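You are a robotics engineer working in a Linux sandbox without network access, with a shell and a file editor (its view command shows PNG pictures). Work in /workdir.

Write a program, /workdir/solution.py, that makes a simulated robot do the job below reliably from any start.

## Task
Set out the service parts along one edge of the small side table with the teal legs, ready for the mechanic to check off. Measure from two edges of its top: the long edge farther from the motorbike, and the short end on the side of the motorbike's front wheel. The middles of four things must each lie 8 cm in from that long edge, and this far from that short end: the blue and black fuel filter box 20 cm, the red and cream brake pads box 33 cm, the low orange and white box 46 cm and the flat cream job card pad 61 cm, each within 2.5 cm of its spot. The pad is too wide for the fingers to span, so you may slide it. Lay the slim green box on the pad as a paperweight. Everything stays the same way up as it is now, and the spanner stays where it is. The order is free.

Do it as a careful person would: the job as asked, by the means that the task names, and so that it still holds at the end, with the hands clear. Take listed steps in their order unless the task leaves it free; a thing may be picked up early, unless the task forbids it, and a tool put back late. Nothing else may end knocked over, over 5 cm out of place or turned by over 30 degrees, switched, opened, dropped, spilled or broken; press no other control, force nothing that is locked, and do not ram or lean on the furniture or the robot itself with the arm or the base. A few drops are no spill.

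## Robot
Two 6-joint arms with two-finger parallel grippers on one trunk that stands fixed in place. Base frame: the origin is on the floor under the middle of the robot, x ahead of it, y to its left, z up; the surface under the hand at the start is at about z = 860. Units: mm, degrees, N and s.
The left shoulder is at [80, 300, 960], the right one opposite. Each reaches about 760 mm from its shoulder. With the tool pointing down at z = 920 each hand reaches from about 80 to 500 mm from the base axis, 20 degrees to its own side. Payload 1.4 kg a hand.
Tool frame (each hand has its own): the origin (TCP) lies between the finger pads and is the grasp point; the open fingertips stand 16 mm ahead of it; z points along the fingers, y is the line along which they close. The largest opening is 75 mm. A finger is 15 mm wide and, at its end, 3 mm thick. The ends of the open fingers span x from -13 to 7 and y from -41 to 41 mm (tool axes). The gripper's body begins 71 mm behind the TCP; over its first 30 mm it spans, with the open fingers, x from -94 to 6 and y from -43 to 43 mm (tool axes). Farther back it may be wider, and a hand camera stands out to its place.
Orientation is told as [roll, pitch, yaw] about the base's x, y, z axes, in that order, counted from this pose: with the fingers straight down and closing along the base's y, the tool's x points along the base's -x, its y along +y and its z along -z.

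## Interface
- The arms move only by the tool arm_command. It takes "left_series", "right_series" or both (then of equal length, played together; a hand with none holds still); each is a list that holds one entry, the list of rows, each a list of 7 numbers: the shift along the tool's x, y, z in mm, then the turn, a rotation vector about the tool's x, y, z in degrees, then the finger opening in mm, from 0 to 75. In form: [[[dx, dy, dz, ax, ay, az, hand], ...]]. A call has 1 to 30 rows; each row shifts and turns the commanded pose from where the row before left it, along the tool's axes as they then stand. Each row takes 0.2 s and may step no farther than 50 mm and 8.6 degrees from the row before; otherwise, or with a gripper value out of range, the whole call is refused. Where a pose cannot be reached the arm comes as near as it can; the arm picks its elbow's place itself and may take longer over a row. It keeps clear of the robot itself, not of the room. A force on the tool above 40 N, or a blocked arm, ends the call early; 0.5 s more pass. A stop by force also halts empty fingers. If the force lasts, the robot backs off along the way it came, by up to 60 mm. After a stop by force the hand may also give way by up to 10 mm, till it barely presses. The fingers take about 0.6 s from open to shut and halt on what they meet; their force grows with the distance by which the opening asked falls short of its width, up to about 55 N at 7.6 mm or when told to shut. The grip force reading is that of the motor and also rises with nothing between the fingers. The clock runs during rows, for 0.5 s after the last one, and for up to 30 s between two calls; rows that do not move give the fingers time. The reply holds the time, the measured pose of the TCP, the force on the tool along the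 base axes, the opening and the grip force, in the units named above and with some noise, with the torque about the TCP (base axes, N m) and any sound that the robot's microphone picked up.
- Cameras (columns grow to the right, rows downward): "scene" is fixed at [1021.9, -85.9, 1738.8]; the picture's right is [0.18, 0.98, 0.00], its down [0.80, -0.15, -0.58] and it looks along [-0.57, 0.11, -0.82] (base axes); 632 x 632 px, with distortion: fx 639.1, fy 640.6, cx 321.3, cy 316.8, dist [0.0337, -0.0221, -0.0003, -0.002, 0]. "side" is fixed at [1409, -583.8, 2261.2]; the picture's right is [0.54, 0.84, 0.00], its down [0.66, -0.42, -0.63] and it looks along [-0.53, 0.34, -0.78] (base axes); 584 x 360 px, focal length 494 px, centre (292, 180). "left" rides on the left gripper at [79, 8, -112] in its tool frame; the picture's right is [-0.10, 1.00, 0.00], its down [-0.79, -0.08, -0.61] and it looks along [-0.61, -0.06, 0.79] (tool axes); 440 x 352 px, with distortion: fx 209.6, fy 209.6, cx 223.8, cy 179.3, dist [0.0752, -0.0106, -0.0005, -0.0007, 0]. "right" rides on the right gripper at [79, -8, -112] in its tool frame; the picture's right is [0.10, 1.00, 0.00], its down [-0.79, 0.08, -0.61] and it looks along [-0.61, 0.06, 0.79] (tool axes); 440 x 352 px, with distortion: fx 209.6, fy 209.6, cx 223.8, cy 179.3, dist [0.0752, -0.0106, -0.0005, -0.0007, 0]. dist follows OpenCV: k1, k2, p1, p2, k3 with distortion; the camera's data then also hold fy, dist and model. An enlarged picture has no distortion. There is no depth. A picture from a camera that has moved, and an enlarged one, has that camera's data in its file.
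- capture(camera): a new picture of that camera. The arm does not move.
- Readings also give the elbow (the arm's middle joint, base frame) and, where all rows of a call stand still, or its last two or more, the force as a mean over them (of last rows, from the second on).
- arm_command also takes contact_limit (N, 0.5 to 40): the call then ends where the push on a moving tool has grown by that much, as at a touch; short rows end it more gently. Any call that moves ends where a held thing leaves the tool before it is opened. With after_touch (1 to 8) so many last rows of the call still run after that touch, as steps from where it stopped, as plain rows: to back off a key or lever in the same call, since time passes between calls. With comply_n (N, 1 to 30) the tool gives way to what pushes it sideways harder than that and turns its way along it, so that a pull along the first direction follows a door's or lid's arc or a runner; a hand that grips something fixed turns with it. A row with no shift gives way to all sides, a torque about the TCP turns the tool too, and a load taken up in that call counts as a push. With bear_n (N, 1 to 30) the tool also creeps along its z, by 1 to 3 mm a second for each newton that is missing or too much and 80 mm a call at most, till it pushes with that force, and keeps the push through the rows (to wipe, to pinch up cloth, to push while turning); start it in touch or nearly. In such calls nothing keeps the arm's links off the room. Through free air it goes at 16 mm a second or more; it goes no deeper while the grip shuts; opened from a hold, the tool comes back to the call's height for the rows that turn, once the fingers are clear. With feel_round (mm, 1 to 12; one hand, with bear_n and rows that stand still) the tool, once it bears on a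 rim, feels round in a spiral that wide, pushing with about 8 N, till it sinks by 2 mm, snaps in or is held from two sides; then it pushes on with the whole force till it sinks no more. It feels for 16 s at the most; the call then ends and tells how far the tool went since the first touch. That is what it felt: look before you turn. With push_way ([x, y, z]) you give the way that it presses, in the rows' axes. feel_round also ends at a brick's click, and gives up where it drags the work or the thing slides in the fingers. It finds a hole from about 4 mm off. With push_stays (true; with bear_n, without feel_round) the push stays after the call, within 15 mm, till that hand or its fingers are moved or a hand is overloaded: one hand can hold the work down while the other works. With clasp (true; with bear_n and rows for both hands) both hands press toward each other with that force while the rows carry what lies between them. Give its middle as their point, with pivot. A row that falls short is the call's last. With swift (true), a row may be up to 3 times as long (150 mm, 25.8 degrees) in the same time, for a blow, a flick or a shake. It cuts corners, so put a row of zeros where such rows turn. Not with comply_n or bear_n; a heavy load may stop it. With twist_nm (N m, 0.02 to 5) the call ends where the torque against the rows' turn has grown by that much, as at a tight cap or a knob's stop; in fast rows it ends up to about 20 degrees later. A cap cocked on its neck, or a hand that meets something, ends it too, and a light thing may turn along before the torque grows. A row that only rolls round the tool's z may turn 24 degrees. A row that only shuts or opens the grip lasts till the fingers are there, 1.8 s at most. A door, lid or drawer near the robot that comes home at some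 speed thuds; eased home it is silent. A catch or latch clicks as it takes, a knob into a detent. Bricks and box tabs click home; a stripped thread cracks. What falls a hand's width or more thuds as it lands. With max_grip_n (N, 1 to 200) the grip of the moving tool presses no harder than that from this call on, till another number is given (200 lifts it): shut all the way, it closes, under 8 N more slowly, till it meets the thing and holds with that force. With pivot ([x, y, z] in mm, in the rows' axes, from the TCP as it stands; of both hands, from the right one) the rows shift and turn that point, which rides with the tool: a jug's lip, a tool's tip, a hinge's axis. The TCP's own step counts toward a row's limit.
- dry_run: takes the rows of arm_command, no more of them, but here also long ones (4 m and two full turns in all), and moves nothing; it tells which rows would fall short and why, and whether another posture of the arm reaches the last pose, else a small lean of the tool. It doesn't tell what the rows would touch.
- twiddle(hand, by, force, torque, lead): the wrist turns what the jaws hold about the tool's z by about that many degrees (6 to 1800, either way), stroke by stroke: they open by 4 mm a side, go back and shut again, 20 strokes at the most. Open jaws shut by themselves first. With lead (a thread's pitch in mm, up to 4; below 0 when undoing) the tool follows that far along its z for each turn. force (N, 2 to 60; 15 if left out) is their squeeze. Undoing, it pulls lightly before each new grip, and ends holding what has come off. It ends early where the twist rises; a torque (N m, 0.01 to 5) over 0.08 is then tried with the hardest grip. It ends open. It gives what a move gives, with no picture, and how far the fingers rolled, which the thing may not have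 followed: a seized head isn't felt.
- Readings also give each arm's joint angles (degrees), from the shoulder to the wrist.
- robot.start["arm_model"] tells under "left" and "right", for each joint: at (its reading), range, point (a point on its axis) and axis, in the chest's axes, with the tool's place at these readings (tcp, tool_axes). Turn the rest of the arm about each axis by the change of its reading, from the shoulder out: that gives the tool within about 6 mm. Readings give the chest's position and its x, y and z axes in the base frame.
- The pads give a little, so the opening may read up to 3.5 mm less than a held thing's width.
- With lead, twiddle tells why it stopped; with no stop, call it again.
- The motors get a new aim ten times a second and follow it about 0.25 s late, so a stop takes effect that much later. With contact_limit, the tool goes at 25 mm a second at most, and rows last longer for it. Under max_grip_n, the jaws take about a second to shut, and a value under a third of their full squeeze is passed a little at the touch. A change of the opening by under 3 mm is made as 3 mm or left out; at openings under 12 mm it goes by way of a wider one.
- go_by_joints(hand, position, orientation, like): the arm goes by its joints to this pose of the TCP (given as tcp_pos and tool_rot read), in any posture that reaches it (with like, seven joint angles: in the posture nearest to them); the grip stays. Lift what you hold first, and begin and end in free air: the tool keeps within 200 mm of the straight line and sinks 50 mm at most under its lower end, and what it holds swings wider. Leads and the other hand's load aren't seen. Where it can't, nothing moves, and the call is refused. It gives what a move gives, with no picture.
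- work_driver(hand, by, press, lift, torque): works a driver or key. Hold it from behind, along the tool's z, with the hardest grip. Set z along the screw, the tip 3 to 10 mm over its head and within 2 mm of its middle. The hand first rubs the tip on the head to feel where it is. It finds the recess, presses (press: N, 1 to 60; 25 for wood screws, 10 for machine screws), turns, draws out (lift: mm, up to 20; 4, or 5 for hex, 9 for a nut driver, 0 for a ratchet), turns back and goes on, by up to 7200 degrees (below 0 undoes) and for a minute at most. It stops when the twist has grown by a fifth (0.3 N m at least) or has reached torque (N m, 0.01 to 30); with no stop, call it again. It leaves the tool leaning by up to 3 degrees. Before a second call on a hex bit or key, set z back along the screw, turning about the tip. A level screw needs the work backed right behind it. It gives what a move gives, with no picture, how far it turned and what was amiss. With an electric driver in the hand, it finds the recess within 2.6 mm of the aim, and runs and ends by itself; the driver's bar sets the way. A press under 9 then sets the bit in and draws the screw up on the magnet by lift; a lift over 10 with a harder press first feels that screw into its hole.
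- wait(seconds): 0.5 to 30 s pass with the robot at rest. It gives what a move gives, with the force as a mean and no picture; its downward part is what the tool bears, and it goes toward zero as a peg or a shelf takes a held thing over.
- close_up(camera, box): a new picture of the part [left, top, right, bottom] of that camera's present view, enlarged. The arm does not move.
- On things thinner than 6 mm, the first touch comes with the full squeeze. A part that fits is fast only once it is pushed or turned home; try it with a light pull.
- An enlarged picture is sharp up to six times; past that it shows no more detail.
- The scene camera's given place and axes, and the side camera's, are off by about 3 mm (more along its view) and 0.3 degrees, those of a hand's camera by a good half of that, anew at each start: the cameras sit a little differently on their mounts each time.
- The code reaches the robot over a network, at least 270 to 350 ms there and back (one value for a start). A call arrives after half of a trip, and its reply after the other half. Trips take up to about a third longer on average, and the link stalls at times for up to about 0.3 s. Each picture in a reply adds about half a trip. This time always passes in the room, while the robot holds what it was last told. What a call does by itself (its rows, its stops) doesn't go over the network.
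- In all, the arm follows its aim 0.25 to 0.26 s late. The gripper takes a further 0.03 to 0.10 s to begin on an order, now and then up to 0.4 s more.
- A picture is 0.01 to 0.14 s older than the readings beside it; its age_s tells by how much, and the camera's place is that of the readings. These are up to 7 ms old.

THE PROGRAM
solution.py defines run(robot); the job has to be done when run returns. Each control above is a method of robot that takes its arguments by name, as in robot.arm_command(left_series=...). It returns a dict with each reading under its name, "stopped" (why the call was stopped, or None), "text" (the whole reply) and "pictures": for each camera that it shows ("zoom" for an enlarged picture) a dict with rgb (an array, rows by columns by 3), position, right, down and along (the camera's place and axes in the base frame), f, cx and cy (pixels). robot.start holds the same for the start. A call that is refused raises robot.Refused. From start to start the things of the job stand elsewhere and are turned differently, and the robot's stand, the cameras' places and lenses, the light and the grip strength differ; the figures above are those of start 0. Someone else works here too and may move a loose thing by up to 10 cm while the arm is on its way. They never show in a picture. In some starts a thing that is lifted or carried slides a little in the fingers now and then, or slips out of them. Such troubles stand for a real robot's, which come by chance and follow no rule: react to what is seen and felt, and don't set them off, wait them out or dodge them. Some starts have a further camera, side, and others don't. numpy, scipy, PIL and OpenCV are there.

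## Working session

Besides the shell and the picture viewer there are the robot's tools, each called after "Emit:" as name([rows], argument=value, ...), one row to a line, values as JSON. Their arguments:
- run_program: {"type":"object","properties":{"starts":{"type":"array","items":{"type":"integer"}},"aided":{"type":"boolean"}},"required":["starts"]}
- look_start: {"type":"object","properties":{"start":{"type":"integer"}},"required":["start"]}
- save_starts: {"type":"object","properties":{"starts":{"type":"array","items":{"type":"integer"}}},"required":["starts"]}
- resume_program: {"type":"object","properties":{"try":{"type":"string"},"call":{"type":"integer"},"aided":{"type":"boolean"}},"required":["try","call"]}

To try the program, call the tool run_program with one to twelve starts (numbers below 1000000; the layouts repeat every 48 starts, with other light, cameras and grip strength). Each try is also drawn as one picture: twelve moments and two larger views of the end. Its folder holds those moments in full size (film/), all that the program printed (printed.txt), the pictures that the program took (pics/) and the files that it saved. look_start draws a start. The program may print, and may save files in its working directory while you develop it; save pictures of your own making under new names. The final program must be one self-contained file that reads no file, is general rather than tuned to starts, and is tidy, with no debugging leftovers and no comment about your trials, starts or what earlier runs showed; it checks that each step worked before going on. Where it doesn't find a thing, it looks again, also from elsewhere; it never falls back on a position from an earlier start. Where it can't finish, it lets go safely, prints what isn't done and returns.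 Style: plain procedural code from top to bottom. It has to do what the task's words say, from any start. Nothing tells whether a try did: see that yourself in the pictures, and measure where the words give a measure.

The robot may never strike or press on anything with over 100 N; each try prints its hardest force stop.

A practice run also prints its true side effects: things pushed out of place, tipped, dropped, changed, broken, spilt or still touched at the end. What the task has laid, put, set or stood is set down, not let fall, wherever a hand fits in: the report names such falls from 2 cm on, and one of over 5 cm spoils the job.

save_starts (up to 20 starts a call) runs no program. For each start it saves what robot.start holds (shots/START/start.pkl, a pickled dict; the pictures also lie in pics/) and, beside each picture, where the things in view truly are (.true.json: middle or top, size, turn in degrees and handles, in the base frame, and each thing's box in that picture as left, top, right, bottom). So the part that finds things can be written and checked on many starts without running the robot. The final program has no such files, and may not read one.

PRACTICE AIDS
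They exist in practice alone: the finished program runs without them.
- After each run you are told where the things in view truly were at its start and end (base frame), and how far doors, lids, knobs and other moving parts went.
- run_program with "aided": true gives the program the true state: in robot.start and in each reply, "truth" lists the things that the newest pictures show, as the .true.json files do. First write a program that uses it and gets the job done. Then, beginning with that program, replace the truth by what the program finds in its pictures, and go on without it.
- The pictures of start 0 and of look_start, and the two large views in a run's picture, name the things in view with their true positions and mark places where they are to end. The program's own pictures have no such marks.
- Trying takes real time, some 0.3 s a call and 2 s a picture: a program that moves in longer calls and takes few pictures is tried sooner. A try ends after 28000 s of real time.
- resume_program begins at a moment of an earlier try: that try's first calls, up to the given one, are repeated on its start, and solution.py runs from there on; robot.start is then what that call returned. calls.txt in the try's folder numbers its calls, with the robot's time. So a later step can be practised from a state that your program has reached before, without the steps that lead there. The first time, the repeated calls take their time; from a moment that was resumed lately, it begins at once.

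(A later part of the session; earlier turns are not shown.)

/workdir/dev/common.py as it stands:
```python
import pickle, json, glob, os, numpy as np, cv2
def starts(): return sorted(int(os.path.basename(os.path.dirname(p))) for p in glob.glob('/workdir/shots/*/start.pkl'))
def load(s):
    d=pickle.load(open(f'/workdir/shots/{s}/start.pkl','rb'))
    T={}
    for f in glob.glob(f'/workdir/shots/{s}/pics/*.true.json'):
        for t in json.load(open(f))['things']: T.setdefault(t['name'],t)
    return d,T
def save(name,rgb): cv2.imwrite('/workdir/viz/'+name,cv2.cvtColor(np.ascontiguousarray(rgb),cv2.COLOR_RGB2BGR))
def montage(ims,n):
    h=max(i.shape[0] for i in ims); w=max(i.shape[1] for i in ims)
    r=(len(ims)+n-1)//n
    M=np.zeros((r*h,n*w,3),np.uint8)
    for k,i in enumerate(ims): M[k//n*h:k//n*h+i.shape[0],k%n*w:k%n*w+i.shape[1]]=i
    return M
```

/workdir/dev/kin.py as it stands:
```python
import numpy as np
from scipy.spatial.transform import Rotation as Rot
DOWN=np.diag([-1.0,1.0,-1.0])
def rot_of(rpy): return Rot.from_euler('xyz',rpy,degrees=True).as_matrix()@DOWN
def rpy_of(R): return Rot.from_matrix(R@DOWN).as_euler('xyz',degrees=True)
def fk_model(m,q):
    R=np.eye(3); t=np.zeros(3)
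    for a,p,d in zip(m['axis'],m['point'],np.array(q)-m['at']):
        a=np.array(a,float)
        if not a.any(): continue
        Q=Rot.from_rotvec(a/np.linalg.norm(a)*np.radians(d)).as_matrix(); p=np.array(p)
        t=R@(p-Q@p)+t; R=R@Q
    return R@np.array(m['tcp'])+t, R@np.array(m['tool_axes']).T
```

```bash
cd /workdir; cat >> dev/kin.py <<'E'
LIM=np.array([[-148,148],[-88,118],[2,175],[-88,88],[-88,88],[-118,118.]])
def ik(side,p,R):
    p=np.asarray(p,float); x=R[...,0]; z=R[...,2]
    w=p-166.3*z-44*x-np.array([60,300*side,960.])
    az=np.arctan2(w[...,1],w[...,0]); c,s=np.cos(az),np.sin(az); o=np.zeros_like(c)
    e=np.stack([c,s,o],-1); n=np.stack([-s,c,o],-1)
    sway=np.arcsin(np.clip((z*n).sum(-1),-1,1))
    ph=np.arctan2((z*e).sum(-1),z[...,2])%(2*np.pi)
    r=np.hypot(w[...,0],w[...,1])-20-74*np.sin(ph); h=w[...,2]-74*np.cos(ph)
    D=np.hypot(r,h)
    bend=np.arccos(np.clip((D*D-264**2-252.2**2)/(2*264*252.2),-1,1))
    q2=np.arctan2(r,h)-np.arctan2(252.2*np.sin(bend),264+252.2*np.cos(bend))
    q3=bend+np.radians(13.77)
    u=np.sin(ph)[...,None]*e+np.cos(ph)[...,None]*np.array([0,0,1.])
    a5=np.cross(n,u)
    roll=np.arctan2((np.cross(a5,x)*z).sum(-1),(a5*x).sum(-1))
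    return np.degrees(np.stack([az,q2,q3,ph-q2-q3,sway,roll],-1)),516.2-D
def pose_R(yaw,lean=0,tilt=0):
    return Rot.from_euler('ZYX',[yaw,-lean,tilt],degrees=True).as_matrix()@DOWN
E
cd dev; python3 - <<'E'
from kin import *
np.set_printoptions(precision=1,suppress=True)
print(ik(1,[203.9, 622.1, 883.8],rot_of([0.4, 0.3, 0.1])))
print(ik(-1,[396.9, -302.8, 885.0],rot_of([-0.4,0,0])))
# reach as a function of the angle between the box's long axis and the radial direction
for zz,maxlean in [(876,45),(876,55),(925,55),(925,70)]:
  print(zz,maxlean)
  for rel in [0,15,30,45,60,75,90]:
    best=(0,)
    for lean in range(-maxlean,maxlean+1,5):
      for flip in (0,180):
        r=np.arange(300,800,2.)
        P=np.stack([60+r,300+0*r,zz+0*r],-1); R=np.broadcast_to(pose_R(rel+flip,lean),(len(r),3,3))
        q,m=ik(1,P,R); ok=(m>6)&((q>LIM[:,0]+3)&(q<LIM[:,1]-3)).all(1)
        if ok.any() and r[ok].max()>best[0]: best=(r[ok].max(),lean,flip,q[ok][-1])
    print('  ',rel,best)
E
cat > /workdir/dev/explore1.py <<'E'
import pickle, time
def run(robot):
    log=[]
    cmd={h:(np.array(robot.start[h+'_tcp_pos']),rot_of(robot.start[h+'_tool_rot'])) for h in ('left','right')}
    def rec(tag,r):
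        log.append((tag,r,dict(cmd))); return r
    def move(h,p,R,gap=75,hold=1,tag='',**kw):
        p0,R0=cmd[h]; p=np.array(p,float)
        rv=Rot.from_matrix(R0.T@R).as_rotvec()
        n=int(max(1,np.linalg.norm(p-p0)/25,np.degrees(np.linalg.norm(rv))/6))+1
        rows=[];Rk=R0
        for k in range(n):
            rows.append([*(Rk.T@(p-p0)/n),*np.degrees(rv/n),gap]); Rk=Rk@Rot.from_rotvec(rv/n).as_matrix()
        rows+=[[0]*6+[gap]]*hold
        rows=[[float(a) for a in r] for r in rows]
        for k in range(0,len(rows),30):
            r=robot.arm_command(**{h+'_series':[rows[k:k+30]]},**kw)
        cmd[h]=(p,R)
        print(tag,h,'cmd',p.round(1),'err',(np.array(r[h+'_tcp_pos'])-p).round(1),'rot',np.degrees(Rot.from_matrix(rot_of(r[h+'_tool_rot'])@R.T).as_rotvec()).round(1),'F',r[h+'_contact_force'],r['stopped'],r['time_s'],list(r['pictures']))
        return rec(tag,r)
    def zoom(cam,pic,P,size):
        d=np.array(P)-pic['position']; u=pic['cx']+pic['f']*(d@pic['right'])/(d@pic['along']); v=pic['cy']+pic['f']*(d@pic['down'])/(d@pic['along'])
        r=robot.close_up(camera=cam,box=[int(u-size),int(v-size),int(u+size),int(v+size)])
        z=r['pictures']['zoom']; print('zoom',[int(u-size),int(v-size),int(u+size),int(v+size)],z['rgb'].shape,{k:v for k,v in z.items() if k!='rgb'})
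        return rec('zoom',r)
    sc=robot.start['pictures']['scene']
    rec('start',robot.start)
    r=move('right',[397,-300,1020],pose_R(0),tag='up'); print(r['text']); print([k for k in r])
    move('left',[397,300,1020],pose_R(0),tag='up')
    move('right',[520,-150,1020],pose_R(10,50),tag='lean')
    zoom('scene',sc,[440,-170,1080],130)
    R=pose_R(10,50)@Rot.from_euler('z',90,degrees=True).as_matrix()
    move('right',[540,-110,1020],R,tag='roll90')
    zoom('scene',sc,[460,-130,1080],130)
    move('right',[540,-110,1020],R,gap=0,hold=4,tag='shut')
    r=rec('cap',robot.capture(camera='right')); print(r['text']); print([k for k in r])
    move('right',[520,-150,1020],pose_R(10,50),gap=0,tag='lean')
    zoom('scene',sc,[440,-170,1080],130)
    move('right',[500,-300,1100],pose_R(0,50),tag='bike')
    rec('zoom',robot.close_up(camera='right',box=[0,0,440,352]))
    move('right',[550,-300,1150],pose_R(0,90),tag='bike2')
    move('left',[550,300,1150],pose_R(0,90),tag='bike2')
    r=robot.go_by_joints(hand='right',position=[450,-200,1000],orientation=[0,0,0]); print(r['text']); cmd['right']=(np.array([450,-200,1000.]),pose_R(0)); rec('gbj',r)
    move('right',[450,-200,1000],pose_R(0),tag='still')
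    move('right',[450,-200,1000],pose_R(0),tag='still')
    r=robot.dry_run(right_series=[[[-300,0,0,0,0,0,75]]]); print(r['text']); print({k:v for k,v in r.items() if k!='text'})
    for p,R in [([480,-100,960],pose_R(30,10)),([560,-150,980],pose_R(0,25)),([600,-100,1000],pose_R(20,40)),([420,-100,940],pose_R(80,0)),([420,-200,940],pose_R(-60,0)),([420,-200,940],pose_R(0,0))]:
        move('right',p,R,tag='pose')
    pickle.dump(log,open('log.pkl','wb'))
E
cat kin.py explore1.py > ../solution.py
```

```text
(array([59.5, 25. , 96.2, 58.6,  0.5, 59.4]), np.float64(127.78382725115983))
(array([-0.2, 26.7, 93.3, 60. , -0.4, -0.2]), np.float64(119.24597124838107))
876 45
   0 (np.float64(654.0), 45, 0, array([ 0. , 67.2, 33.2, 34.6,  0. ,  0. ]))
   15 (np.float64(650.0), 45, 0, array([ -2.3,  67.7,  32. ,  36.6,  12.1, -12.4]))
   30 (np.float64(634.0), 45, 0, array([ -4.4,  66.5,  33.6,  40.4,  23.6, -25.9]))
   45 (np.float64(610.0), 45, 0, array([ -6.4,  66.3,  32.6,  49.1,  33.5, -41.5]))
   60 (np.float64(602.0), -45, 180, array([-13.7,  72. ,  33.6,  58.8,  42.7, 112.4]))
   75 (np.float64(540.0), -45, 180, array([-16. ,  71.8,  33.3,  75.9,  45. ,  88.6]))
   90 (np.float64(502.0), -5, 0, array([  6.6,  63.5,  32.6,  84.5,  -5. , -83.3]))
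876 55
   0 (np.float64(692.0), 55, 0, array([ 0. , 70.1, 33.7, 21.2,  0. ,  0. ]))
   15 (np.float64(688.0), 55, 0, array([ -2.8,  71.1,  31.4,  23.9,  14.5, -10.5]))
   30 (np.float64(670.0), 55, 0, array([ -5.5,  70.2,  32.2,  28.3,  28.4, -22.3]))
   45 (np.float64(640.0), 55, 0, array([ -8. ,  69.1,  32.5,  37.7,  40.8, -37.2]))
   60 (np.float64(610.0), -50, 180, array([-14.2,  74.4,  32. ,  55.6,  47.5, 113.7]))
   75 (np.float64(540.0), -55, 180, array([-17.4,  75. ,  33.2,  75.3,  54.9,  85.9]))
   90 (np.float64(502.0), -5, 0, array([  6.6,  63.5,  32.6,  84.5,  -5. , -83.3]))
925 55
   0 (np.float64(682.0), 55, 0, array([ 0. , 65.3, 32. , 27.7,  0. ,  0. ]))
   15 (np.float64(676.0), 55, 0, array([ -2.9,  65.1,  32.1,  29.2,  14.6, -10.5]))
   30 (np.float64(658.0), 55, 0, array([ -5.6,  64.5,  32.2,  34.1,  28.5, -22.4]))
   45 (np.float64(626.0), 55, 0, array([ -8.2,  62.8,  33.7,  42.9,  41. , -37.4]))
   60 (np.float64(600.0), -55, 180, array([-15.1,  65.6,  41.6,  52.6,  52.3, 114.9]))
   75 (np.float64(532.0), -55, 180, array([-17.6,  69.4,  33.1,  81.2,  54.9,  85.4]))
   90 (np.float64(470.0), -10, 0, array([  8.7,  51.7,  44.8,  85. ,  -9.9, -81.1]))
925 70
   0 (np.float64(732.0), 70, 0, array([ 0. , 70.6, 32.9,  6.4,  0. ,  0. ]))
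   15 (np.float64(726.0), 70, 0, array([-3.5, 70.9, 32.1,  8. , 17.4, -6.5]))
   30 (np.float64(706.0), 70, 0, array([ -6.9,  70.2,  32.5,  11.7,  34.3, -14.4]))
   45 (np.float64(672.0), 70, 0, array([ -9.9,  68.8,  33.3,  20.3,  50.2, -26. ]))
   60 (np.float64(620.0), 70, 0, array([-12.6,  67.8,  31.3,  41.4,  63.7, -47.4]))
   75 (np.float64(532.0), -65, 180, array([-18.5,  73. ,  32.7,  81.8,  64.8,  81.7]))
   90 (np.float64(470.0), -10, 0, array([  8.7,  51.7,  44.8,  85. ,  -9.9, -81.1]))
```

Emit:
run_program(starts=[0], aided=true)

```text
start 0: the program crashed; ended at 29 s after 15 calls; force stops 0; side effects: none; picture: runs/004_start0/film.png
truly, at the start (base frame, mm): job card pad middle [382.0, 1.0, 864.0], turned -90.0 degrees; side table top top [550.0, 0.0, 860.0], turned 90.0 degrees; jet kit box middle [509.0, 58.0, 875.0], turned 164.0 degrees; spark plug box middle [644.0, 261.0, 873.0], turned 63.0 degrees; fuel filter box middle [597.0, -151.0, 885.0], turned 0.0 degrees; brake pads box middle [570.0, -294.0, 902.0], turned -90.0 degrees; 12 mm spanner middle [680.0, 1.0, 863.0], turned -90.0 degrees
truly, at the end (base frame, mm): job card pad middle [382.0, 1.0, 864.0], turned -90.0 degrees; side table top top [550.0, 0.0, 860.0], turned 90.0 degrees; jet kit box middle [509.0, 58.0, 875.0], turned 164.0 degrees; spark plug box middle [644.0, 261.0, 873.0], turned 63.0 degrees; fuel filter box middle [597.0, -151.0, 885.0], turned 0.0 degrees; brake pads box middle [570.0, -294.0, 902.0], turned -90.0 degrees; 12 mm spanner middle [680.0, 1.0, 863.0], turned -90.0 degrees
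t position', 'chest axes', 'truth', 'pictures']
up left cmd [ 397.  300. 1020.] err [  9.2   0.  -10. ] rot [ 0.2 -3.1 -0.3] F [-2.7, -0.6, -2.6] None 3.9 []
lean right cmd [ 520. -150. 1020.] err [ -0.5   1.5 -12.4] rot [ 0.1  0.4 -0. ] F [6.8, 2.8, 1.7] None 6.8 []
zoom [50, 133, 310, 393] (632, 632, 3) {'position': array([1021.9,  -85.9, 1738.8]), 'right': array([0.1838, 0.983 , 0.    ]), 'down': array([ 0.8013, -0.1498, -0.5793]), 'along': array([-0.5694,  0.1065, -0.8151]), 'f': 1560.9, 'cx': 658.2, 'cy': 446.4, 'age_s': 0.076}
roll90 right cmd [ 540. -110. 1020.] err [ -0.4  -0.9 -11. ] rot [-0.3 -0.2  0. ] F [3.9, 0.1, 1.6] None 11.3 []
zoom [81, 140, 341, 400] (632, 632, 3) {'position': array([1021.9,  -85.9, 1738.8]), 'right': array([0.1838, 0.983 , 0.    ]), 'down': array([ 0.8013, -0.1498, -0.5793]), 'along': array([-0.5694,  0.1065, -0.8151]), 'f': 1560.0, 'cx': 583.1, 'cy': 429.4, 'age_s': 0.1}
shut right cmd [ 540. -110. 1020.] err [ -0.4  -0.9 -11.1] rot [-0.3 -0.1  0.1] F [-0.3, -1.4, 0.3] None 14.2 []
taken
['stopped', 'text', 'taken', 'truth', 'pictures']
lean right cmd [ 520. -150. 1020.] err [  1.1  -0.3 -13.8] rot [ 0.3  0.3 -0.1] F [1.6, 0.3, 0.1] None 18.7 []
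zoom [50, 133, 310, 393] (632, 632, 3) {'position': array([1021.9,  -85.9, 1738.8]), 'right': array([0.1838, 0.983 , 0.    ]), 'down': array([ 0.8013, -0.1498, -0.5793]), 'along': array([-0.5694,  0.1065, -0.8151]), 'f': 1560.9, 'cx': 658.2, 'cy': 446.4, 'age_s': 0.1}
bike right cmd [ 500. -300. 1100.] err [  0.1   0.9 -17.5] rot [-0.2  0.5 -0.3] F [-0.5, 0.2, -2.6] None 21.6 []
bike2 right cmd [ 550. -300. 1150.] err [-1.9  0.7 -5. ] rot [ 0.  -0.7 -0. ] F [0.1, 0.8, 2.2] None 24.5 []
bike2 left cmd [ 550.  300. 1150.] err [-2.2 -0.4 -3.8] rot [-0.1 -0.8 -0.2] F [-0.7, -0.8, 2.7] None 28.5 []
Traceback (most recent call last):
  File "solution.py", line 75, in run
    r=robot.go_by_joints(hand='right',position=[450,-200,1000],orientation=[0,0,0]); print(r['text']); cmd['right']=(np.array([450,-200,1000.]),pose_R(0)); rec('gbj',r)
Refused: it found no way there; nothing moved
```

```bash
cd /workdir; ls -R runs/004_start0 | head -70; head -60 runs/004_start0/printed.txt; cat runs/004_start0/calls.txt | cut -c1-200
```

```text
runs/004_start0:
calls.txt
film
film.png
pics
printed.txt
solution.py

runs/004_start0/film:
00_0s.png
01_0s.png
02_7s.png
03_7s.png
04_14s.png
05_14s.png
06_22s.png
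07_22s.png
08_28s.png
09_28s.png
10_29s.png
11_29s.png

runs/004_start0/pics:
000_left.json
000_left.png
000_right.json
000_right.png
000_scene.json
000_scene.png
000_side.json
000_side.png
005_zoom.json
005_zoom.png
007_zoom.json
007_zoom.png
010_right.json
010_right.png
012_zoom.json
012_zoom.png
015_zoom.json
015_zoom.png
up right cmd [ 397. -300. 1020.] err [ -1.   -1.6 -11.4] rot [-0.4 -0.1 -0. ] F [-2.1, 0.4, -1.4] None 1.9 []
time_s: 1.9
left_tcp_pos: [399.8, 298.6, 885.7]
left_tool_rot: [0.2, -0.6, -0.6]
left_contact_force: [-0.4, 0.8, 0.0]
left_wrist_torque: [0.0, 0.0, 0.0]
left_finger_gap: 75.0
left_grip_force: 0.0
left_joint angles: [0.3, 26.7, 0.0, 93.1, 59.6, 90.2, -0.3]
left_elbow: [198.9, 298.9, 1196.1]
right_tcp_pos: [396.0, -301.6, 1008.6]
right_tool_rot: [-0.4, -0.1, 0.0]
right_contact_force: [-2.1, 0.4, -1.4]
right_wrist_torque: [-0.02, -0.06, 0.0]
right_finger_gap: 75.0
right_grip_force: 0.1
right_joint angles: [-0.1, 25.2, 0.0, 67.1, 87.6, 90.4, -0.1]
right_elbow: [191.9, -299.9, 1199.0]
right hand out of reach, approached as far as the arm can: row 6 (row 6: joint 4 at its end (1 is at the shoulder); short by 11.0 mm and 0.0 degrees)
right joints allow a turn about the tool's z of: [120.0, -120.0]
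chest position: [0.1, 0.0, 960.0]
chest axes: [[1.0, 0.0, 0.0], [0.0, 1.0, 0.0], [0.0, 0.0, 1.0]]
['stopped', 'text', 'time_s', 'left_tcp_pos', 'left_tool_rot', 'left_contact_force', 'left_wrist_torque', 'left_finger_gap', 'left_grip_force', 'left_joint angles', 'left_elbow', 'right_tcp_pos', 'right_tool_rot', 'right_contact_force', 'right_wrist_torque', 'right_finger_gap', 'right_grip_force', 'right_joint angles', 'right_elbow', 'right hand out of reach, approached as far as the arm can', "right joints allow a turn about the tool's z of", 'chest position', 'chest axes', 'truth', 'pictures']
up left cmd [ 397.  300. 1020.] err [  9.2   0.  -10. ] rot [ 0.2 -3.1 -0.3] F [-2.7, -0.6, -2.6] None 3.9 []
lean right cmd [ 520. -150. 1020.] err [ -0.5   1.5 -12.4] rot [ 0.1  0.4 -0. ] F [6.8, 2.8, 1.7] None 6.8 []
zoom [50, 133, 310, 393] (632, 632, 3) {'position': array([1021.9,  -85.9, 1738.8]), 'right': array([0.1838, 0.983 , 0.    ]), 'down': array([ 0.8013, -0.1498, -0.5793]), 'along': array([-0.5694,  0.1065, -0.8151]), 'f': 1560.9, 'cx': 658.2, 'cy': 446.4, 'age_s': 0.076}
roll90 right cmd [ 540. -110. 1020.] err [ -0.4  -0.9 -11. ] rot [-0.3 -0.2  0. ] F [3.9, 0.1, 1.6] None 11.3 []
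zoom [81, 140, 341, 400] (632, 632, 3) {'position': array([1021.9,  -85.9, 1738.8]), 'right': array([0.1838, 0.983 , 0.    ]), 'down': array([ 0.8013, -0.1498, -0.5793]), 'along': array([-0.5694,  0.1065, -0.8151]), 'f': 1560.0, 'cx': 583.1, 'cy': 429.4, 'age_s': 0.1}
shut right cmd [ 540. -110. 1020.] err [ -0.4  -0.9 -11.1] rot [-0.3 -0.1  0.1] F [-0.3, -1.4, 0.3] None 14.2 []
taken
['stopped', 'text', 'taken', 'truth', 'pictures']
lean right cmd [ 520. -150. 1020.] err [  1.1  -0.3 -13.8] rot [ 0.3  0.3 -0.1] F [1.6, 0.3, 0.1] None 18.7 []
zoom [50, 133, 310, 393] (632, 632, 3) {'position': array([1021.9,  -85.9, 1738.8]), 'right': array([0.1838, 0.983 , 0.    ]), 'down': array([ 0.8013, -0.1498, -0.5793]), 'along': array([-0.5694,  0.1065, -0.8151]), 'f': 1560.9, 'cx': 658.2, 'cy': 446.4, 'age_s': 0.1}
bike right cmd [ 500. -300. 1100.] err [  0.1   0.9 -17.5] rot [-0.2  0.5 -0.3] F [-0.5, 0.2, -2.6] None 21.6 []
bike2 right cmd [ 550. -300. 1150.] err [-1.9  0.7 -5. ] rot [ 0.  -0.7 -0. ] F [0.1, 0.8, 2.2] None 24.5 []
bike2 left cmd [ 550.  300. 1150.] err [-2.2 -0.4 -3.8] rot [-0.1 -0.8 -0.2] F [-0.7, -0.8, 2.7] None 28.5 []
Traceback (most recent call last):
  File "solution.py", line 75, in run
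    r=robot.go_by_joints(hand='right',position=[450,-200,1000],orientation=[0,0,0]); print(r['text']); cmd['right']=(np.array([450,-200,1000.]),pose_R(0)); rec('gbj',r)
Refused: it found no way there; nothing moved
1 1.9 s arm_command
2 3.9 s arm_command
3 6.8 s arm_command
4 7.1 s close_up
5 11.3 s arm_command
6 11.6 s close_up
7 14.2 s arm_command
8 14.5 s capture
9 18.7 s arm_command
10 19.0 s close_up
11 21.6 s arm_command
12 21.9 s close_up
13 24.5 s arm_command
14 28.5 s arm_command
```

```bash
cd /workdir/dev; python3 - <<'E'
from common import *
P='/workdir/runs/004_start0/pics/'
ims=[cv2.imread(P+n)[...,::-1] for n in ['005_zoom.png','007_zoom.png','012_zoom.png','010_right.png','015_zoom.png']]
ims=[(255*(i/255.)**0.6).astype(np.uint8) for i in ims]
print([i.shape for i in ims])
save('a.png',montage(ims,3))
E
cat /workdir/runs/004_start0/pics/015_zoom.json
```

```text
[(632, 632, 3), (632, 632, 3), (632, 632, 3), (352, 440, 3), (351, 440, 3)]
{"position": [362.9, -306.7, 1095.3], "right": [-0.0562, 0.9955, -0.0771], "down": [0.0467, 0.0798, 0.9958], "along": [0.9973, 0.0524, -0.0509], "f": 218.1, "cx": 222.8, "cy": 178.1, "age_s": 0.069}
```

View /workdir/viz/a.png

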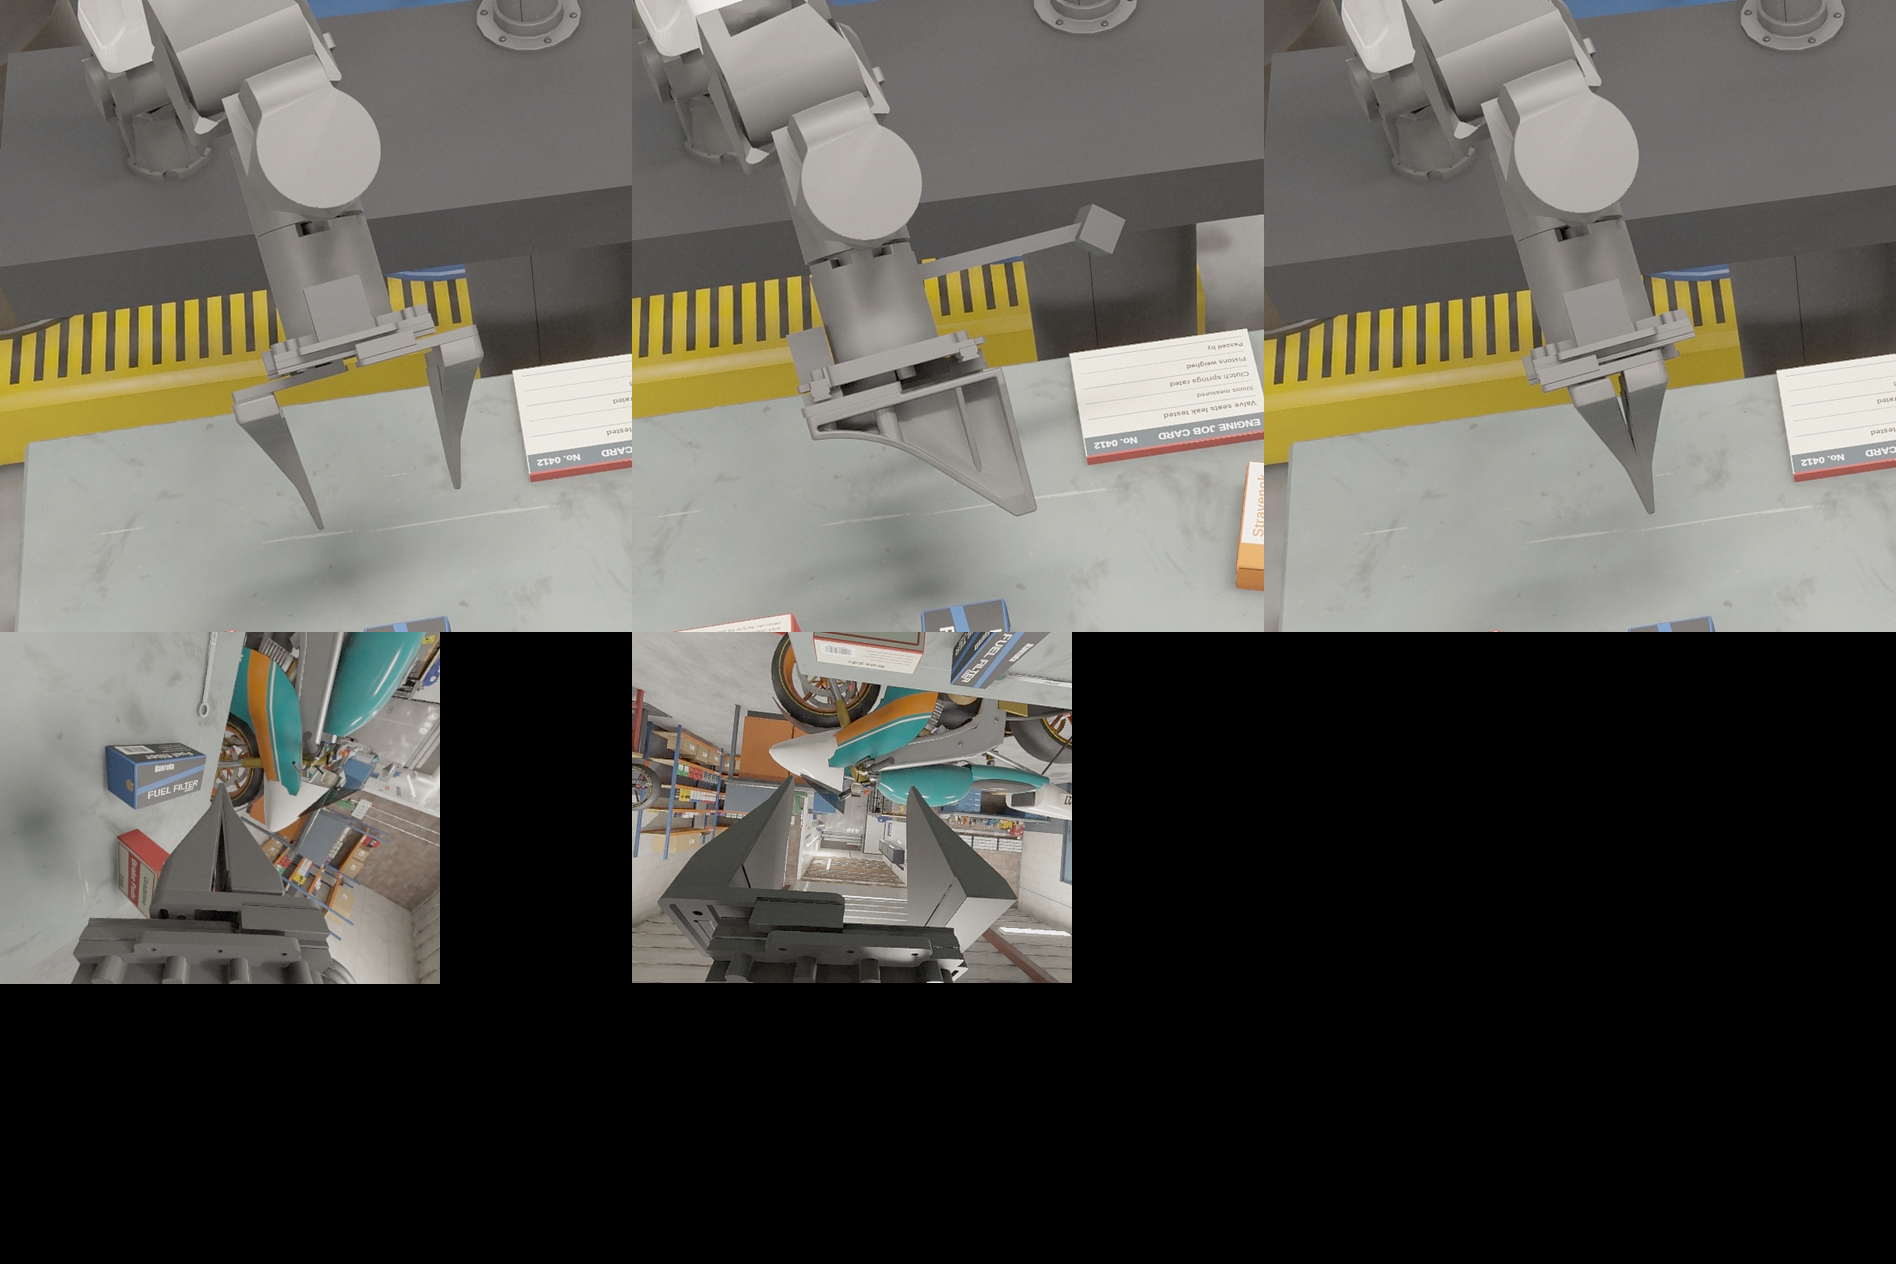

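```bash
cd /workdir/dev; cat > xlib.py <<'E'
import pickle, time
SIDE={'left':1,'right':-1}
class X:
    def __init__(s,robot):
        s.robot=robot; s.log=[]
        s.cmd={h:(np.array(robot.start[h+'_tcp_pos']),rot_of(robot.start[h+'_tool_rot'])) for h in ('left','right')}
        s.rec('start',robot.start)
    def rec(s,tag,r):
        s.log.append((tag,r,dict(s.cmd))); return r
    def move(s,h,p,R,gap=75,hold=1,tag='',step=25,**kw):
        p0,R0=s.cmd[h]; p=np.array(p,float)
        rv=Rot.from_matrix(R0.T@R).as_rotvec()
        n=int(max(np.linalg.norm(p-p0)/step,np.degrees(np.linalg.norm(rv))/6))+1
        rows=[];Rk=R0
        for k in range(n):
            rows.append([*(Rk.T@(p-p0)/n),*np.degrees(rv/n),gap]); Rk=Rk@Rot.from_rotvec(rv/n).as_matrix()
        rows+=[[0]*6+[gap]]*hold
        rows=[[float(a) for a in r] for r in rows]
        for k in range(0,len(rows),30):
            r=s.robot.arm_command(**{h+'_series':[rows[k:k+30]]},**kw)
        s.cmd[h]=(p,R)
        Rr=rot_of(r[h+'_tool_rot']); pr=np.array(r[h+'_tcp_pos'])
        dq=ik(SIDE[h],pr,Rr)[0]-ik(SIDE[h],p,R)[0]
        print(tag,h,'cmd',p.round(1),'err',(pr-p).round(1),'rot',np.degrees(Rot.from_matrix(Rr@R.T).as_rotvec()).round(1),'dq',dq.round(2),'F',r[h+'_contact_force'],r['stopped'],r['time_s'],[l for l in r['text'].split('\n') if l.split(':')[0] not in s.robot.start and 'allow' not in l])
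        return s.rec(tag,r)
    def cap(s,c): return s.rec('cap',s.robot.capture(camera=c))
    def zoom(s,cam,P,size):
        pic=s.robot.start['pictures'][cam]
        d=np.array(P)-pic['position']; u=pic['cx']+pic['f']*(d@pic['right'])/(d@pic['along']); v=pic['cy']+pic['f']*(d@pic['down'])/(d@pic['along'])
        return s.rec('zoom',s.robot.close_up(camera=cam,box=[int(u-size),int(v-size),int(u+size),int(v+size)]))
    def save(s): pickle.dump(s.log,open('log.pkl','wb'))
E
cat > explore2.py <<'E'
def run(robot):
    np.set_printoptions(suppress=True,linewidth=200)
    x=X(robot)
    try: body(x,robot)
    finally: x.save()
def body(x,robot):
    T={t['name']:t for t in robot.start['truth']}
    for h in SIDE:
        s=SIDE[h]
        x.move(h,[400,300*s,960],pose_R(0,10),tag='up')
        x.move(h,[260,300*s,980],pose_R(0,0),tag='park')
    x.cap('scene')
    r=robot.dry_run(right_series=[[[-100,0,0,0,0,0,75]]]); print(r['text'])
    for h,names in (('right',['brake pads box','fuel filter box','jet kit box','job card pad']),('left',['job card pad','jet kit box','spark plug box'])):
        s=SIDE[h]
        x.move(h,[400,300*s,1020],pose_R(0,25),tag='up')
        for n in names:
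            c=np.array(T[n]['centre']); az=np.degrees(np.arctan2(c[1]-300*s,c[0]-60))
            for dyaw,lean,z,back in ((0,35,1020,20),(40,35,1000,30),(-40,35,1000,30),(0,20,985,90)):
                R=pose_R(az+dyaw,lean); p=np.array([c[0]-back*np.cos(np.radians(az)),c[1]-back*np.sin(np.radians(az)),z])
                q,m=ik(s,p,R)
                if m<6 or (q<LIM[:,0]+3).any() or (q>LIM[:,1]-3).any(): continue
                x.move(h,p,R,tag=n[:5]); x.cap(h)
        x.move(h,[400,300*s,1020],pose_R(0,25),tag='up')
        x.move(h,[400,300*s,930],pose_R(0,0),tag='down'); x.cap(h)
        if h=='right':
            for z in range(900,862,-3): x.move(h,[400,300*s,z],pose_R(0,0),tag='step',hold=0)
            x.cap(h)
            x.move(h,[400,300*s,900],pose_R(0,0),tag='step')
            for d in (2,4,6,8,10,8,6,4,2,0): x.move(h,[400,300*s+d,900],pose_R(0,0),tag='side',hold=0)
        else:
            r=x.move(h,[400,300*s,850],pose_R(0,0),tag='touch',step=5,hold=0,contact_limit=6); print(r['text'])
            x.cmd[h]=(np.array(r[h+'_tcp_pos']),pose_R(0,0))
            x.move(h,x.cmd[h][0],pose_R(0,0),tag='still')
            x.cap(h)
        x.move(h,[400,300*s,930],pose_R(0,0),tag='up')
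        x.move(h,[260,300*s,980],pose_R(0,0),tag='park')
E
cat kin.py xlib.py explore2.py > ../solution.py
```

```text
(no output)
```

Emit:
run_program(starts=[0,1,2], aided=true)

```text
start 0: the program ran to its end; ended at 136 s after 90 calls; force stops 0; side effects: none; picture: runs/005_start0/film.png
truly, at the start (base frame, mm): job card pad middle [382.0, 1.0, 864.0], turned -90.0 degrees; side table top top [550.0, 0.0, 860.0], turned 90.0 degrees; jet kit box middle [509.0, 58.0, 875.0], turned 164.0 degrees; spark plug box middle [644.0, 261.0, 873.0], turned 63.0 degrees; fuel filter box middle [597.0, -151.0, 885.0], turned 0.0 degrees; brake pads box middle [570.0, -294.0, 902.0], turned -90.0 degrees; 12 mm spanner middle [680.0, 1.0, 863.0], turned -90.0 degrees
truly, at the end (base frame, mm): job card pad middle [382.0, 1.0, 864.0], turned -90.0 degrees; side table top top [550.0, 0.0, 860.0], turned 90.0 degrees; jet kit box middle [509.0, 58.0, 875.0], turned 164.0 degrees; spark plug box middle [644.0, 261.0, 873.0], turned 63.0 degrees; fuel filter box middle [597.0, -151.0, 885.0], turned 0.0 degrees; brake pads box middle [570.0, -294.0, 902.0], turned -90.0 degrees
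eft cmd [429.8 100.7 985. ] err [ 3.3 -0.3 -3.6] rot [-0.2  0.4 -0.1] dq [ 0.35  0.9  -0.5  -0.19 -0.51  0.3 ] F [3.3, -2.4, -0.2] None 117.5 []
spark left cmd [554.2 267.  985. ] err [-0.5  0.6  1.1] rot [-0.  -0.4 -0.6] dq [ 0.09 -1.14  1.91 -1.17 -0.23  0.63] F [-11.8, 0.3, -4.8] None 120.9 []
up left cmd [ 400.  300. 1020.] err [0.7 0.  1. ] rot [-0.1  0.3 -0.1] dq [ 0.06  0.46 -0.78  0.62 -0.17  0.15] F [5.7, 0.4, 3.2] None 123.8 []
down left cmd [400. 300. 930.] err [-3.1  0.   1.2] rot [-0.  -0.5 -0.1] dq [-0.01 -1.22  1.4  -0.68 -0.    0.09] F [-5.1, 0.8, -1.7] None 125.8 []
touch left cmd [400. 300. 850.] err [-0.9 -0.3 26.6] rot [-0.  -0.2 -0.1] dq [-0.06 -2.4  -2.79  5.   -0.    0.04] F [-3.2, 0.4, -1.1] stopped in row 15 (left hand): the force on the tool changed by as much as was asked; the commanded pose now lies on the row's line, as far along as the tool got 130.1 ["stopped in row 15 (left hand): the force on the tool changed by as much as was asked; the commanded pose now lies on the row's line, as far along as the tool got"]
time_s: 130.1
left_tcp_pos: [399.1, 299.7, 876.6]
left_tool_rot: [0.0, -0.2, -0.1]
left_contact_force: [-3.2, 0.4, -1.1]
left_wrist_torque: [-0.02, 0.02, 0.0]
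left_finger_gap: 75.0
left_grip_force: 0.0
left_joint angles: [0.1, 27.5, 0.0, 94.1, 58.2, 90.0, -0.1]
left_elbow: [202.0, 300.0, 1193.9]
right_tcp_pos: [262.9, -298.8, 978.3]
right_tool_rot: [0.1, 0.0, 0.0]
right_contact_force: [-0.1, 0.8, -0.1]
right_wrist_torque: [-0.03, 0.03, 0.0]
right_finger_gap: 75.0
right_grip_force: 0.0
right_joint angles: [0.3, -5.5, 0.0, 110.2, 75.3, 89.9, 0.2]
right_elbow: [54.9, -300.0, 1222.9]
left joints allow a turn about the tool's z of: [120.0, -120.0]
chest position: [0.1, 0.0, 960.0]
chest axes: [[1.0, 0.0, 0.0], [0.0, 1.0, 0.0], [0.0, 0.0, 1.0]]
stopped in row 15 (left hand): the force on the tool changed by as much as was asked; the commanded pose now lies on the row's line, as far along as the tool got
still left cmd [399.1 299.7 876.6] err [-0.5  0.2  0.2] rot [ 0.   0.  -0.1] dq [ 0.02 -0.12  0.13 -0.01  0.    0.12] F [-3.9, -0.9, -0.3] None 131.3 ['left_mean force: [-3.54, -0.31, -0.37]', 'right_mean force: [-0.15, -0.09, -0.15]']
up left cmd [400. 300. 930.] err [-1.8  0.4 -6.2] rot [ 0.   1.1 -0.1] dq [ 0.05  0.84  0.4  -0.14  0.    0.15] F [-0.1, -0.5, -1.7] None 133.4 []
park left cmd [260. 300. 980.] err [ 4.   0.4 -1.8] rot [ 0.   0.2 -0.2] dq [ 0.06  1.06 -0.51 -0.35  0.    0.26] F [2.4, -1.0, 1.0] None 135.6 []

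start 1: the program ran to its end; ended at 123 s after 82 calls; force stops 0; side effects: none; picture: runs/005_start1/film.png
truly, at the start (base frame, mm): job card pad middle [382.0, 56.0, 864.0], turned -90.0 degrees; side table top top [550.0, 0.0, 860.0], turned 90.0 degrees; jet kit box middle [583.0, 48.0, 875.0], turned 80.0 degrees; spark plug box middle [621.0, 203.0, 873.0], turned -159.0 degrees; fuel filter box middle [459.0, -74.0, 885.0], turned 0.0 degrees; brake pads box middle [578.0, -268.0, 902.0], turned -90.0 degrees; 12 mm spanner middle [710.0, 35.0, 863.0], turned -90.0 degrees
truly, at the end (base frame, mm): job card pad middle [382.0, 56.0, 864.0], turned -90.0 degrees; side table top top [550.0, 0.0, 860.0], turned 90.0 degrees; jet kit box middle [583.0, 48.0, 875.0], turned 80.0 degrees; spark plug box middle [621.0, 203.0, 873.0], turned -159.0 degrees; fuel filter box middle [459.0, -74.0, 885.0], turned 0.0 degrees; brake pads box middle [578.0, -268.0, 902.0], turned -90.0 degrees
 []
jet k left cmd [501.9  87.1 985. ] err [-0.3 -3.4  8.9] rot [-0.6 -0.9 -0.3] dq [-0.34 -0.21 -1.57  0.69 -0.08 -0.06] F [2.9, -0.9, 3.8] None 105.0 []
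spark left cmd [532.3 218.3 985. ] err [-0.6 -0.7 -6.4] rot [ 0.4  0.7 -0.1] dq [-0.2   0.5   0.52 -0.22  0.3  -0.01] F [4.7, -1.0, 1.2] None 107.7 []
up left cmd [ 400.  300. 1020.] err [ 2.3  1.  -1.5] rot [0.1 0.  0.2] dq [ 0.11  0.46 -0.13 -0.33  0.14 -0.08] F [3.1, -0.8, 1.9] None 110.6 []
down left cmd [400. 300. 930.] err [-2.8  0.4  0.8] rot [ 0.2 -0.2  0.1] dq [-0.02 -0.85  1.01 -0.36  0.2  -0.12] F [-4.8, -0.5, -0.7] None 112.6 []
touch left cmd [400. 300. 850.] err [ 1.2  0.  26.8] rot [ 0.2 -0.5  0. ] dq [-0.09 -2.25 -3.12  4.87  0.2  -0.09] F [1.0, 0.6, 1.1] stopped in row 15 (left hand): the force on the tool changed by as much as was asked; the commanded pose now lies on the row's line, as far along as the tool got 116.9 ["stopped in row 15 (left hand): the force on the tool changed by as much as was asked; the commanded pose now lies on the row's line, as far along as the tool got"]
time_s: 116.9
left_tcp_pos: [401.2, 300.0, 876.8]
left_tool_rot: [0.2, -0.5, 0.0]
left_contact_force: [1.0, 0.6, 1.1]
left_wrist_torque: [0.04, -0.03, 0.02]
left_finger_gap: 75.0
left_grip_force: 0.1
left_joint angles: [0.1, 27.7, 0.0, 93.6, 58.2, 90.2, 0.1]
left_elbow: [203.0, 300.1, 1193.9]
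right_tcp_pos: [262.4, -299.4, 978.7]
right_tool_rot: [-0.1, -0.1, 0.1]
right_contact_force: [-0.3, -0.2, 0.4]
right_wrist_torque: [0.02, 0.0, 0.02]
right_finger_gap: 75.0
right_grip_force: 0.1
right_joint angles: [0.3, -5.7, 0.0, 110.2, 75.3, 90.1, 0.1]
right_elbow: [54.0, -300.0, 1222.9]
left joints allow a turn about the tool's z of: [120.0, -120.0]
chest position: [0.1, -0.0, 960.0]
chest axes: [[1.0, 0.0, 0.0], [0.0, 1.0, 0.0], [0.0, 0.0, 1.0]]
stopped in row 15 (left hand): the force on the tool changed by as much as was asked; the commanded pose now lies on the row's line, as far along as the tool got
still left cmd [401.2 300.  876.8] err [-1.3 -0.1  1.4] rot [0.2 0.  0. ] dq [-0.1  -0.37  0.22  0.15  0.2  -0.1 ] F [-4.3, 1.0, -0.7] None 118.1 ['left_mean force: [-3.77, 0.22, -0.35]', 'right_mean force: [-0.42, -0.04, -0.3]']
up left cmd [400. 300. 930.] err [-2.2  0.2 -5.5] rot [ 0.2  1.  -0. ] dq [-0.06  0.63  0.53 -0.16  0.2  -0.06] F [0.5, -0.9, -1.8] None 120.2 []
park left cmd [260. 300. 980.] err [ 2.3 -0.1 -1. ] rot [ 0.1 -0.2 -0.1] dq [-0.11  0.32 -0.09 -0.43  0.1  -0.01] F [2.1, -0.1, 1.3] None 122.5 []

start 2: the program ran to its end; ended at 115 s after 78 calls; force stops 0; side effects: none; picture: runs/005_start2/film.png
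truly, at the start (base frame, mm): job card pad middle [419.0, 13.0, 864.0], turned -90.0 degrees; side table top top [550.0, 50.0, 860.0], turned 90.0 degrees; jet kit box middle [625.0, 15.0, 875.0], turned -79.0 degrees; spark plug box middle [657.0, 164.0, 873.0], turned 43.0 degrees; fuel filter box middle [569.0, -147.0, 885.0], turned 0.0 degrees; brake pads box middle [552.0, -281.0, 902.0], turned -90.0 degrees; 12 mm spanner middle [710.0, -61.0, 863.0], turned -90.0 degrees
truly, at the end (base frame, mm): job card pad middle [419.0, 13.0, 864.0], turned -90.0 degrees; side table top top [550.0, 50.0, 860.0], turned 90.0 degrees; jet kit box middle [625.0, 15.0, 875.0], turned -79.0 degrees; spark plug box middle [657.0, 164.0, 873.0], turned 43.0 degrees; fuel filter box middle [569.0, -147.0, 885.0], turned 0.0 degrees; brake pads box middle [552.0, -281.0, 902.0], turned -90.0 degrees
left cmd [ 395.6   31.7 1000. ] err [-1.6  0.8  1. ] rot [ 0.1 -0.2  0.3] dq [-0.17 -0.58  0.55 -0.22  0.43 -0.35] F [-5.6, 0.7, -2.4] None 97.1 []
job c left cmd [348.7  69.2 985. ] err [ 2.6 -1.4 -3.1] rot [-0.2  0.  -0.2] dq [ 0.19  0.54  0.06 -0.7  -0.32  0.32] F [2.4, -1.0, 0.5] None 100.2 []
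up left cmd [ 400.  300. 1020.] err [-1.  -0.1  0.3] rot [ 0.4  0.1 -0. ] dq [-0.21 -0.12  0.03  0.19  0.41 -0.01] F [-0.5, -1.7, -0.4] None 103.6 []
down left cmd [400. 300. 930.] err [-0.5 -0.4  1.6] rot [ 0.2 -0.4 -0.1] dq [-0.16 -0.54  0.35 -0.21  0.2  -0.06] F [-7.3, -0.1, -1.8] None 105.6 []
touch left cmd [400. 300. 850.] err [-0.8  0.1 25.4] rot [ 0.2 -0.1 -0.1] dq [-0.08 -2.21 -2.78  4.89  0.2   0.02] F [-3.1, -0.3, -1.3] stopped in row 15 (left hand): the force on the tool changed by as much as was asked; the commanded pose now lies on the row's line, as far along as the tool got 109.9 ["stopped in row 15 (left hand): the force on the tool changed by as much as was asked; the commanded pose now lies on the row's line, as far along as the tool got"]
time_s: 109.9
left_tcp_pos: [399.2, 300.1, 875.4]
left_tool_rot: [0.2, -0.1, -0.1]
left_contact_force: [-3.1, -0.3, -1.3]
left_wrist_torque: [0.08, -0.04, 0.02]
left_finger_gap: 75.1
left_grip_force: 0.1
left_joint angles: [0.1, 27.7, 0.0, 94.0, 58.1, 90.2, 0.0]
left_elbow: [203.0, 300.2, 1194.0]
right_tcp_pos: [260.2, -299.4, 978.9]
right_tool_rot: [-0.1, 0.1, 0.2]
right_contact_force: [0.2, 0.4, 1.2]
right_wrist_torque: [-0.01, 0.0, -0.01]
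right_finger_gap: 75.1
right_grip_force: 0.1
right_joint angles: [0.2, -6.0, 0.0, 110.5, 75.5, 90.1, 0.0]
right_elbow: [52.0, -300.0, 1222.9]
left joints allow a turn about the tool's z of: [120.0, -120.0]
chest position: [0.0, 0.0, 960.0]
chest axes: [[1.0, 0.0, 0.0], [0.0, 1.0, 0.0], [0.0, 0.0, 1.0]]
stopped in row 15 (left hand): the force on the tool changed by as much as was asked; the commanded pose now lies on the row's line, as far along as the tool got
still left cmd [399.2 300.1 875.4] err [ 0.2 -0.3  0.1] rot [ 0.2 -0.2 -0.1] dq [-0.14 -0.15  0.17 -0.22  0.2  -0.04] F [0.6, -0.3, -0.6] None 111.0 ['left_mean force: [0.63, 0.08, 0.31]', 'right_mean force: [0.57, 0.4, 0.14]']
up left cmd [400. 300. 930.] err [-0.2 -0.2 -7.8] rot [ 0.3  1.  -0.1] dq [-0.17  1.15  0.29 -0.44  0.3  -0.07] F [0.2, -0.7, -1.5] None 113.1 []
park left cmd [260. 300. 980.] err [ 3.9 -0.1  1.3] rot [ 0.2  0.1 -0.1] dq [-0.17  0.94 -1.12  0.28  0.2  -0.07] F [3.3, 0.4, 1.2] None 115.3 []
```

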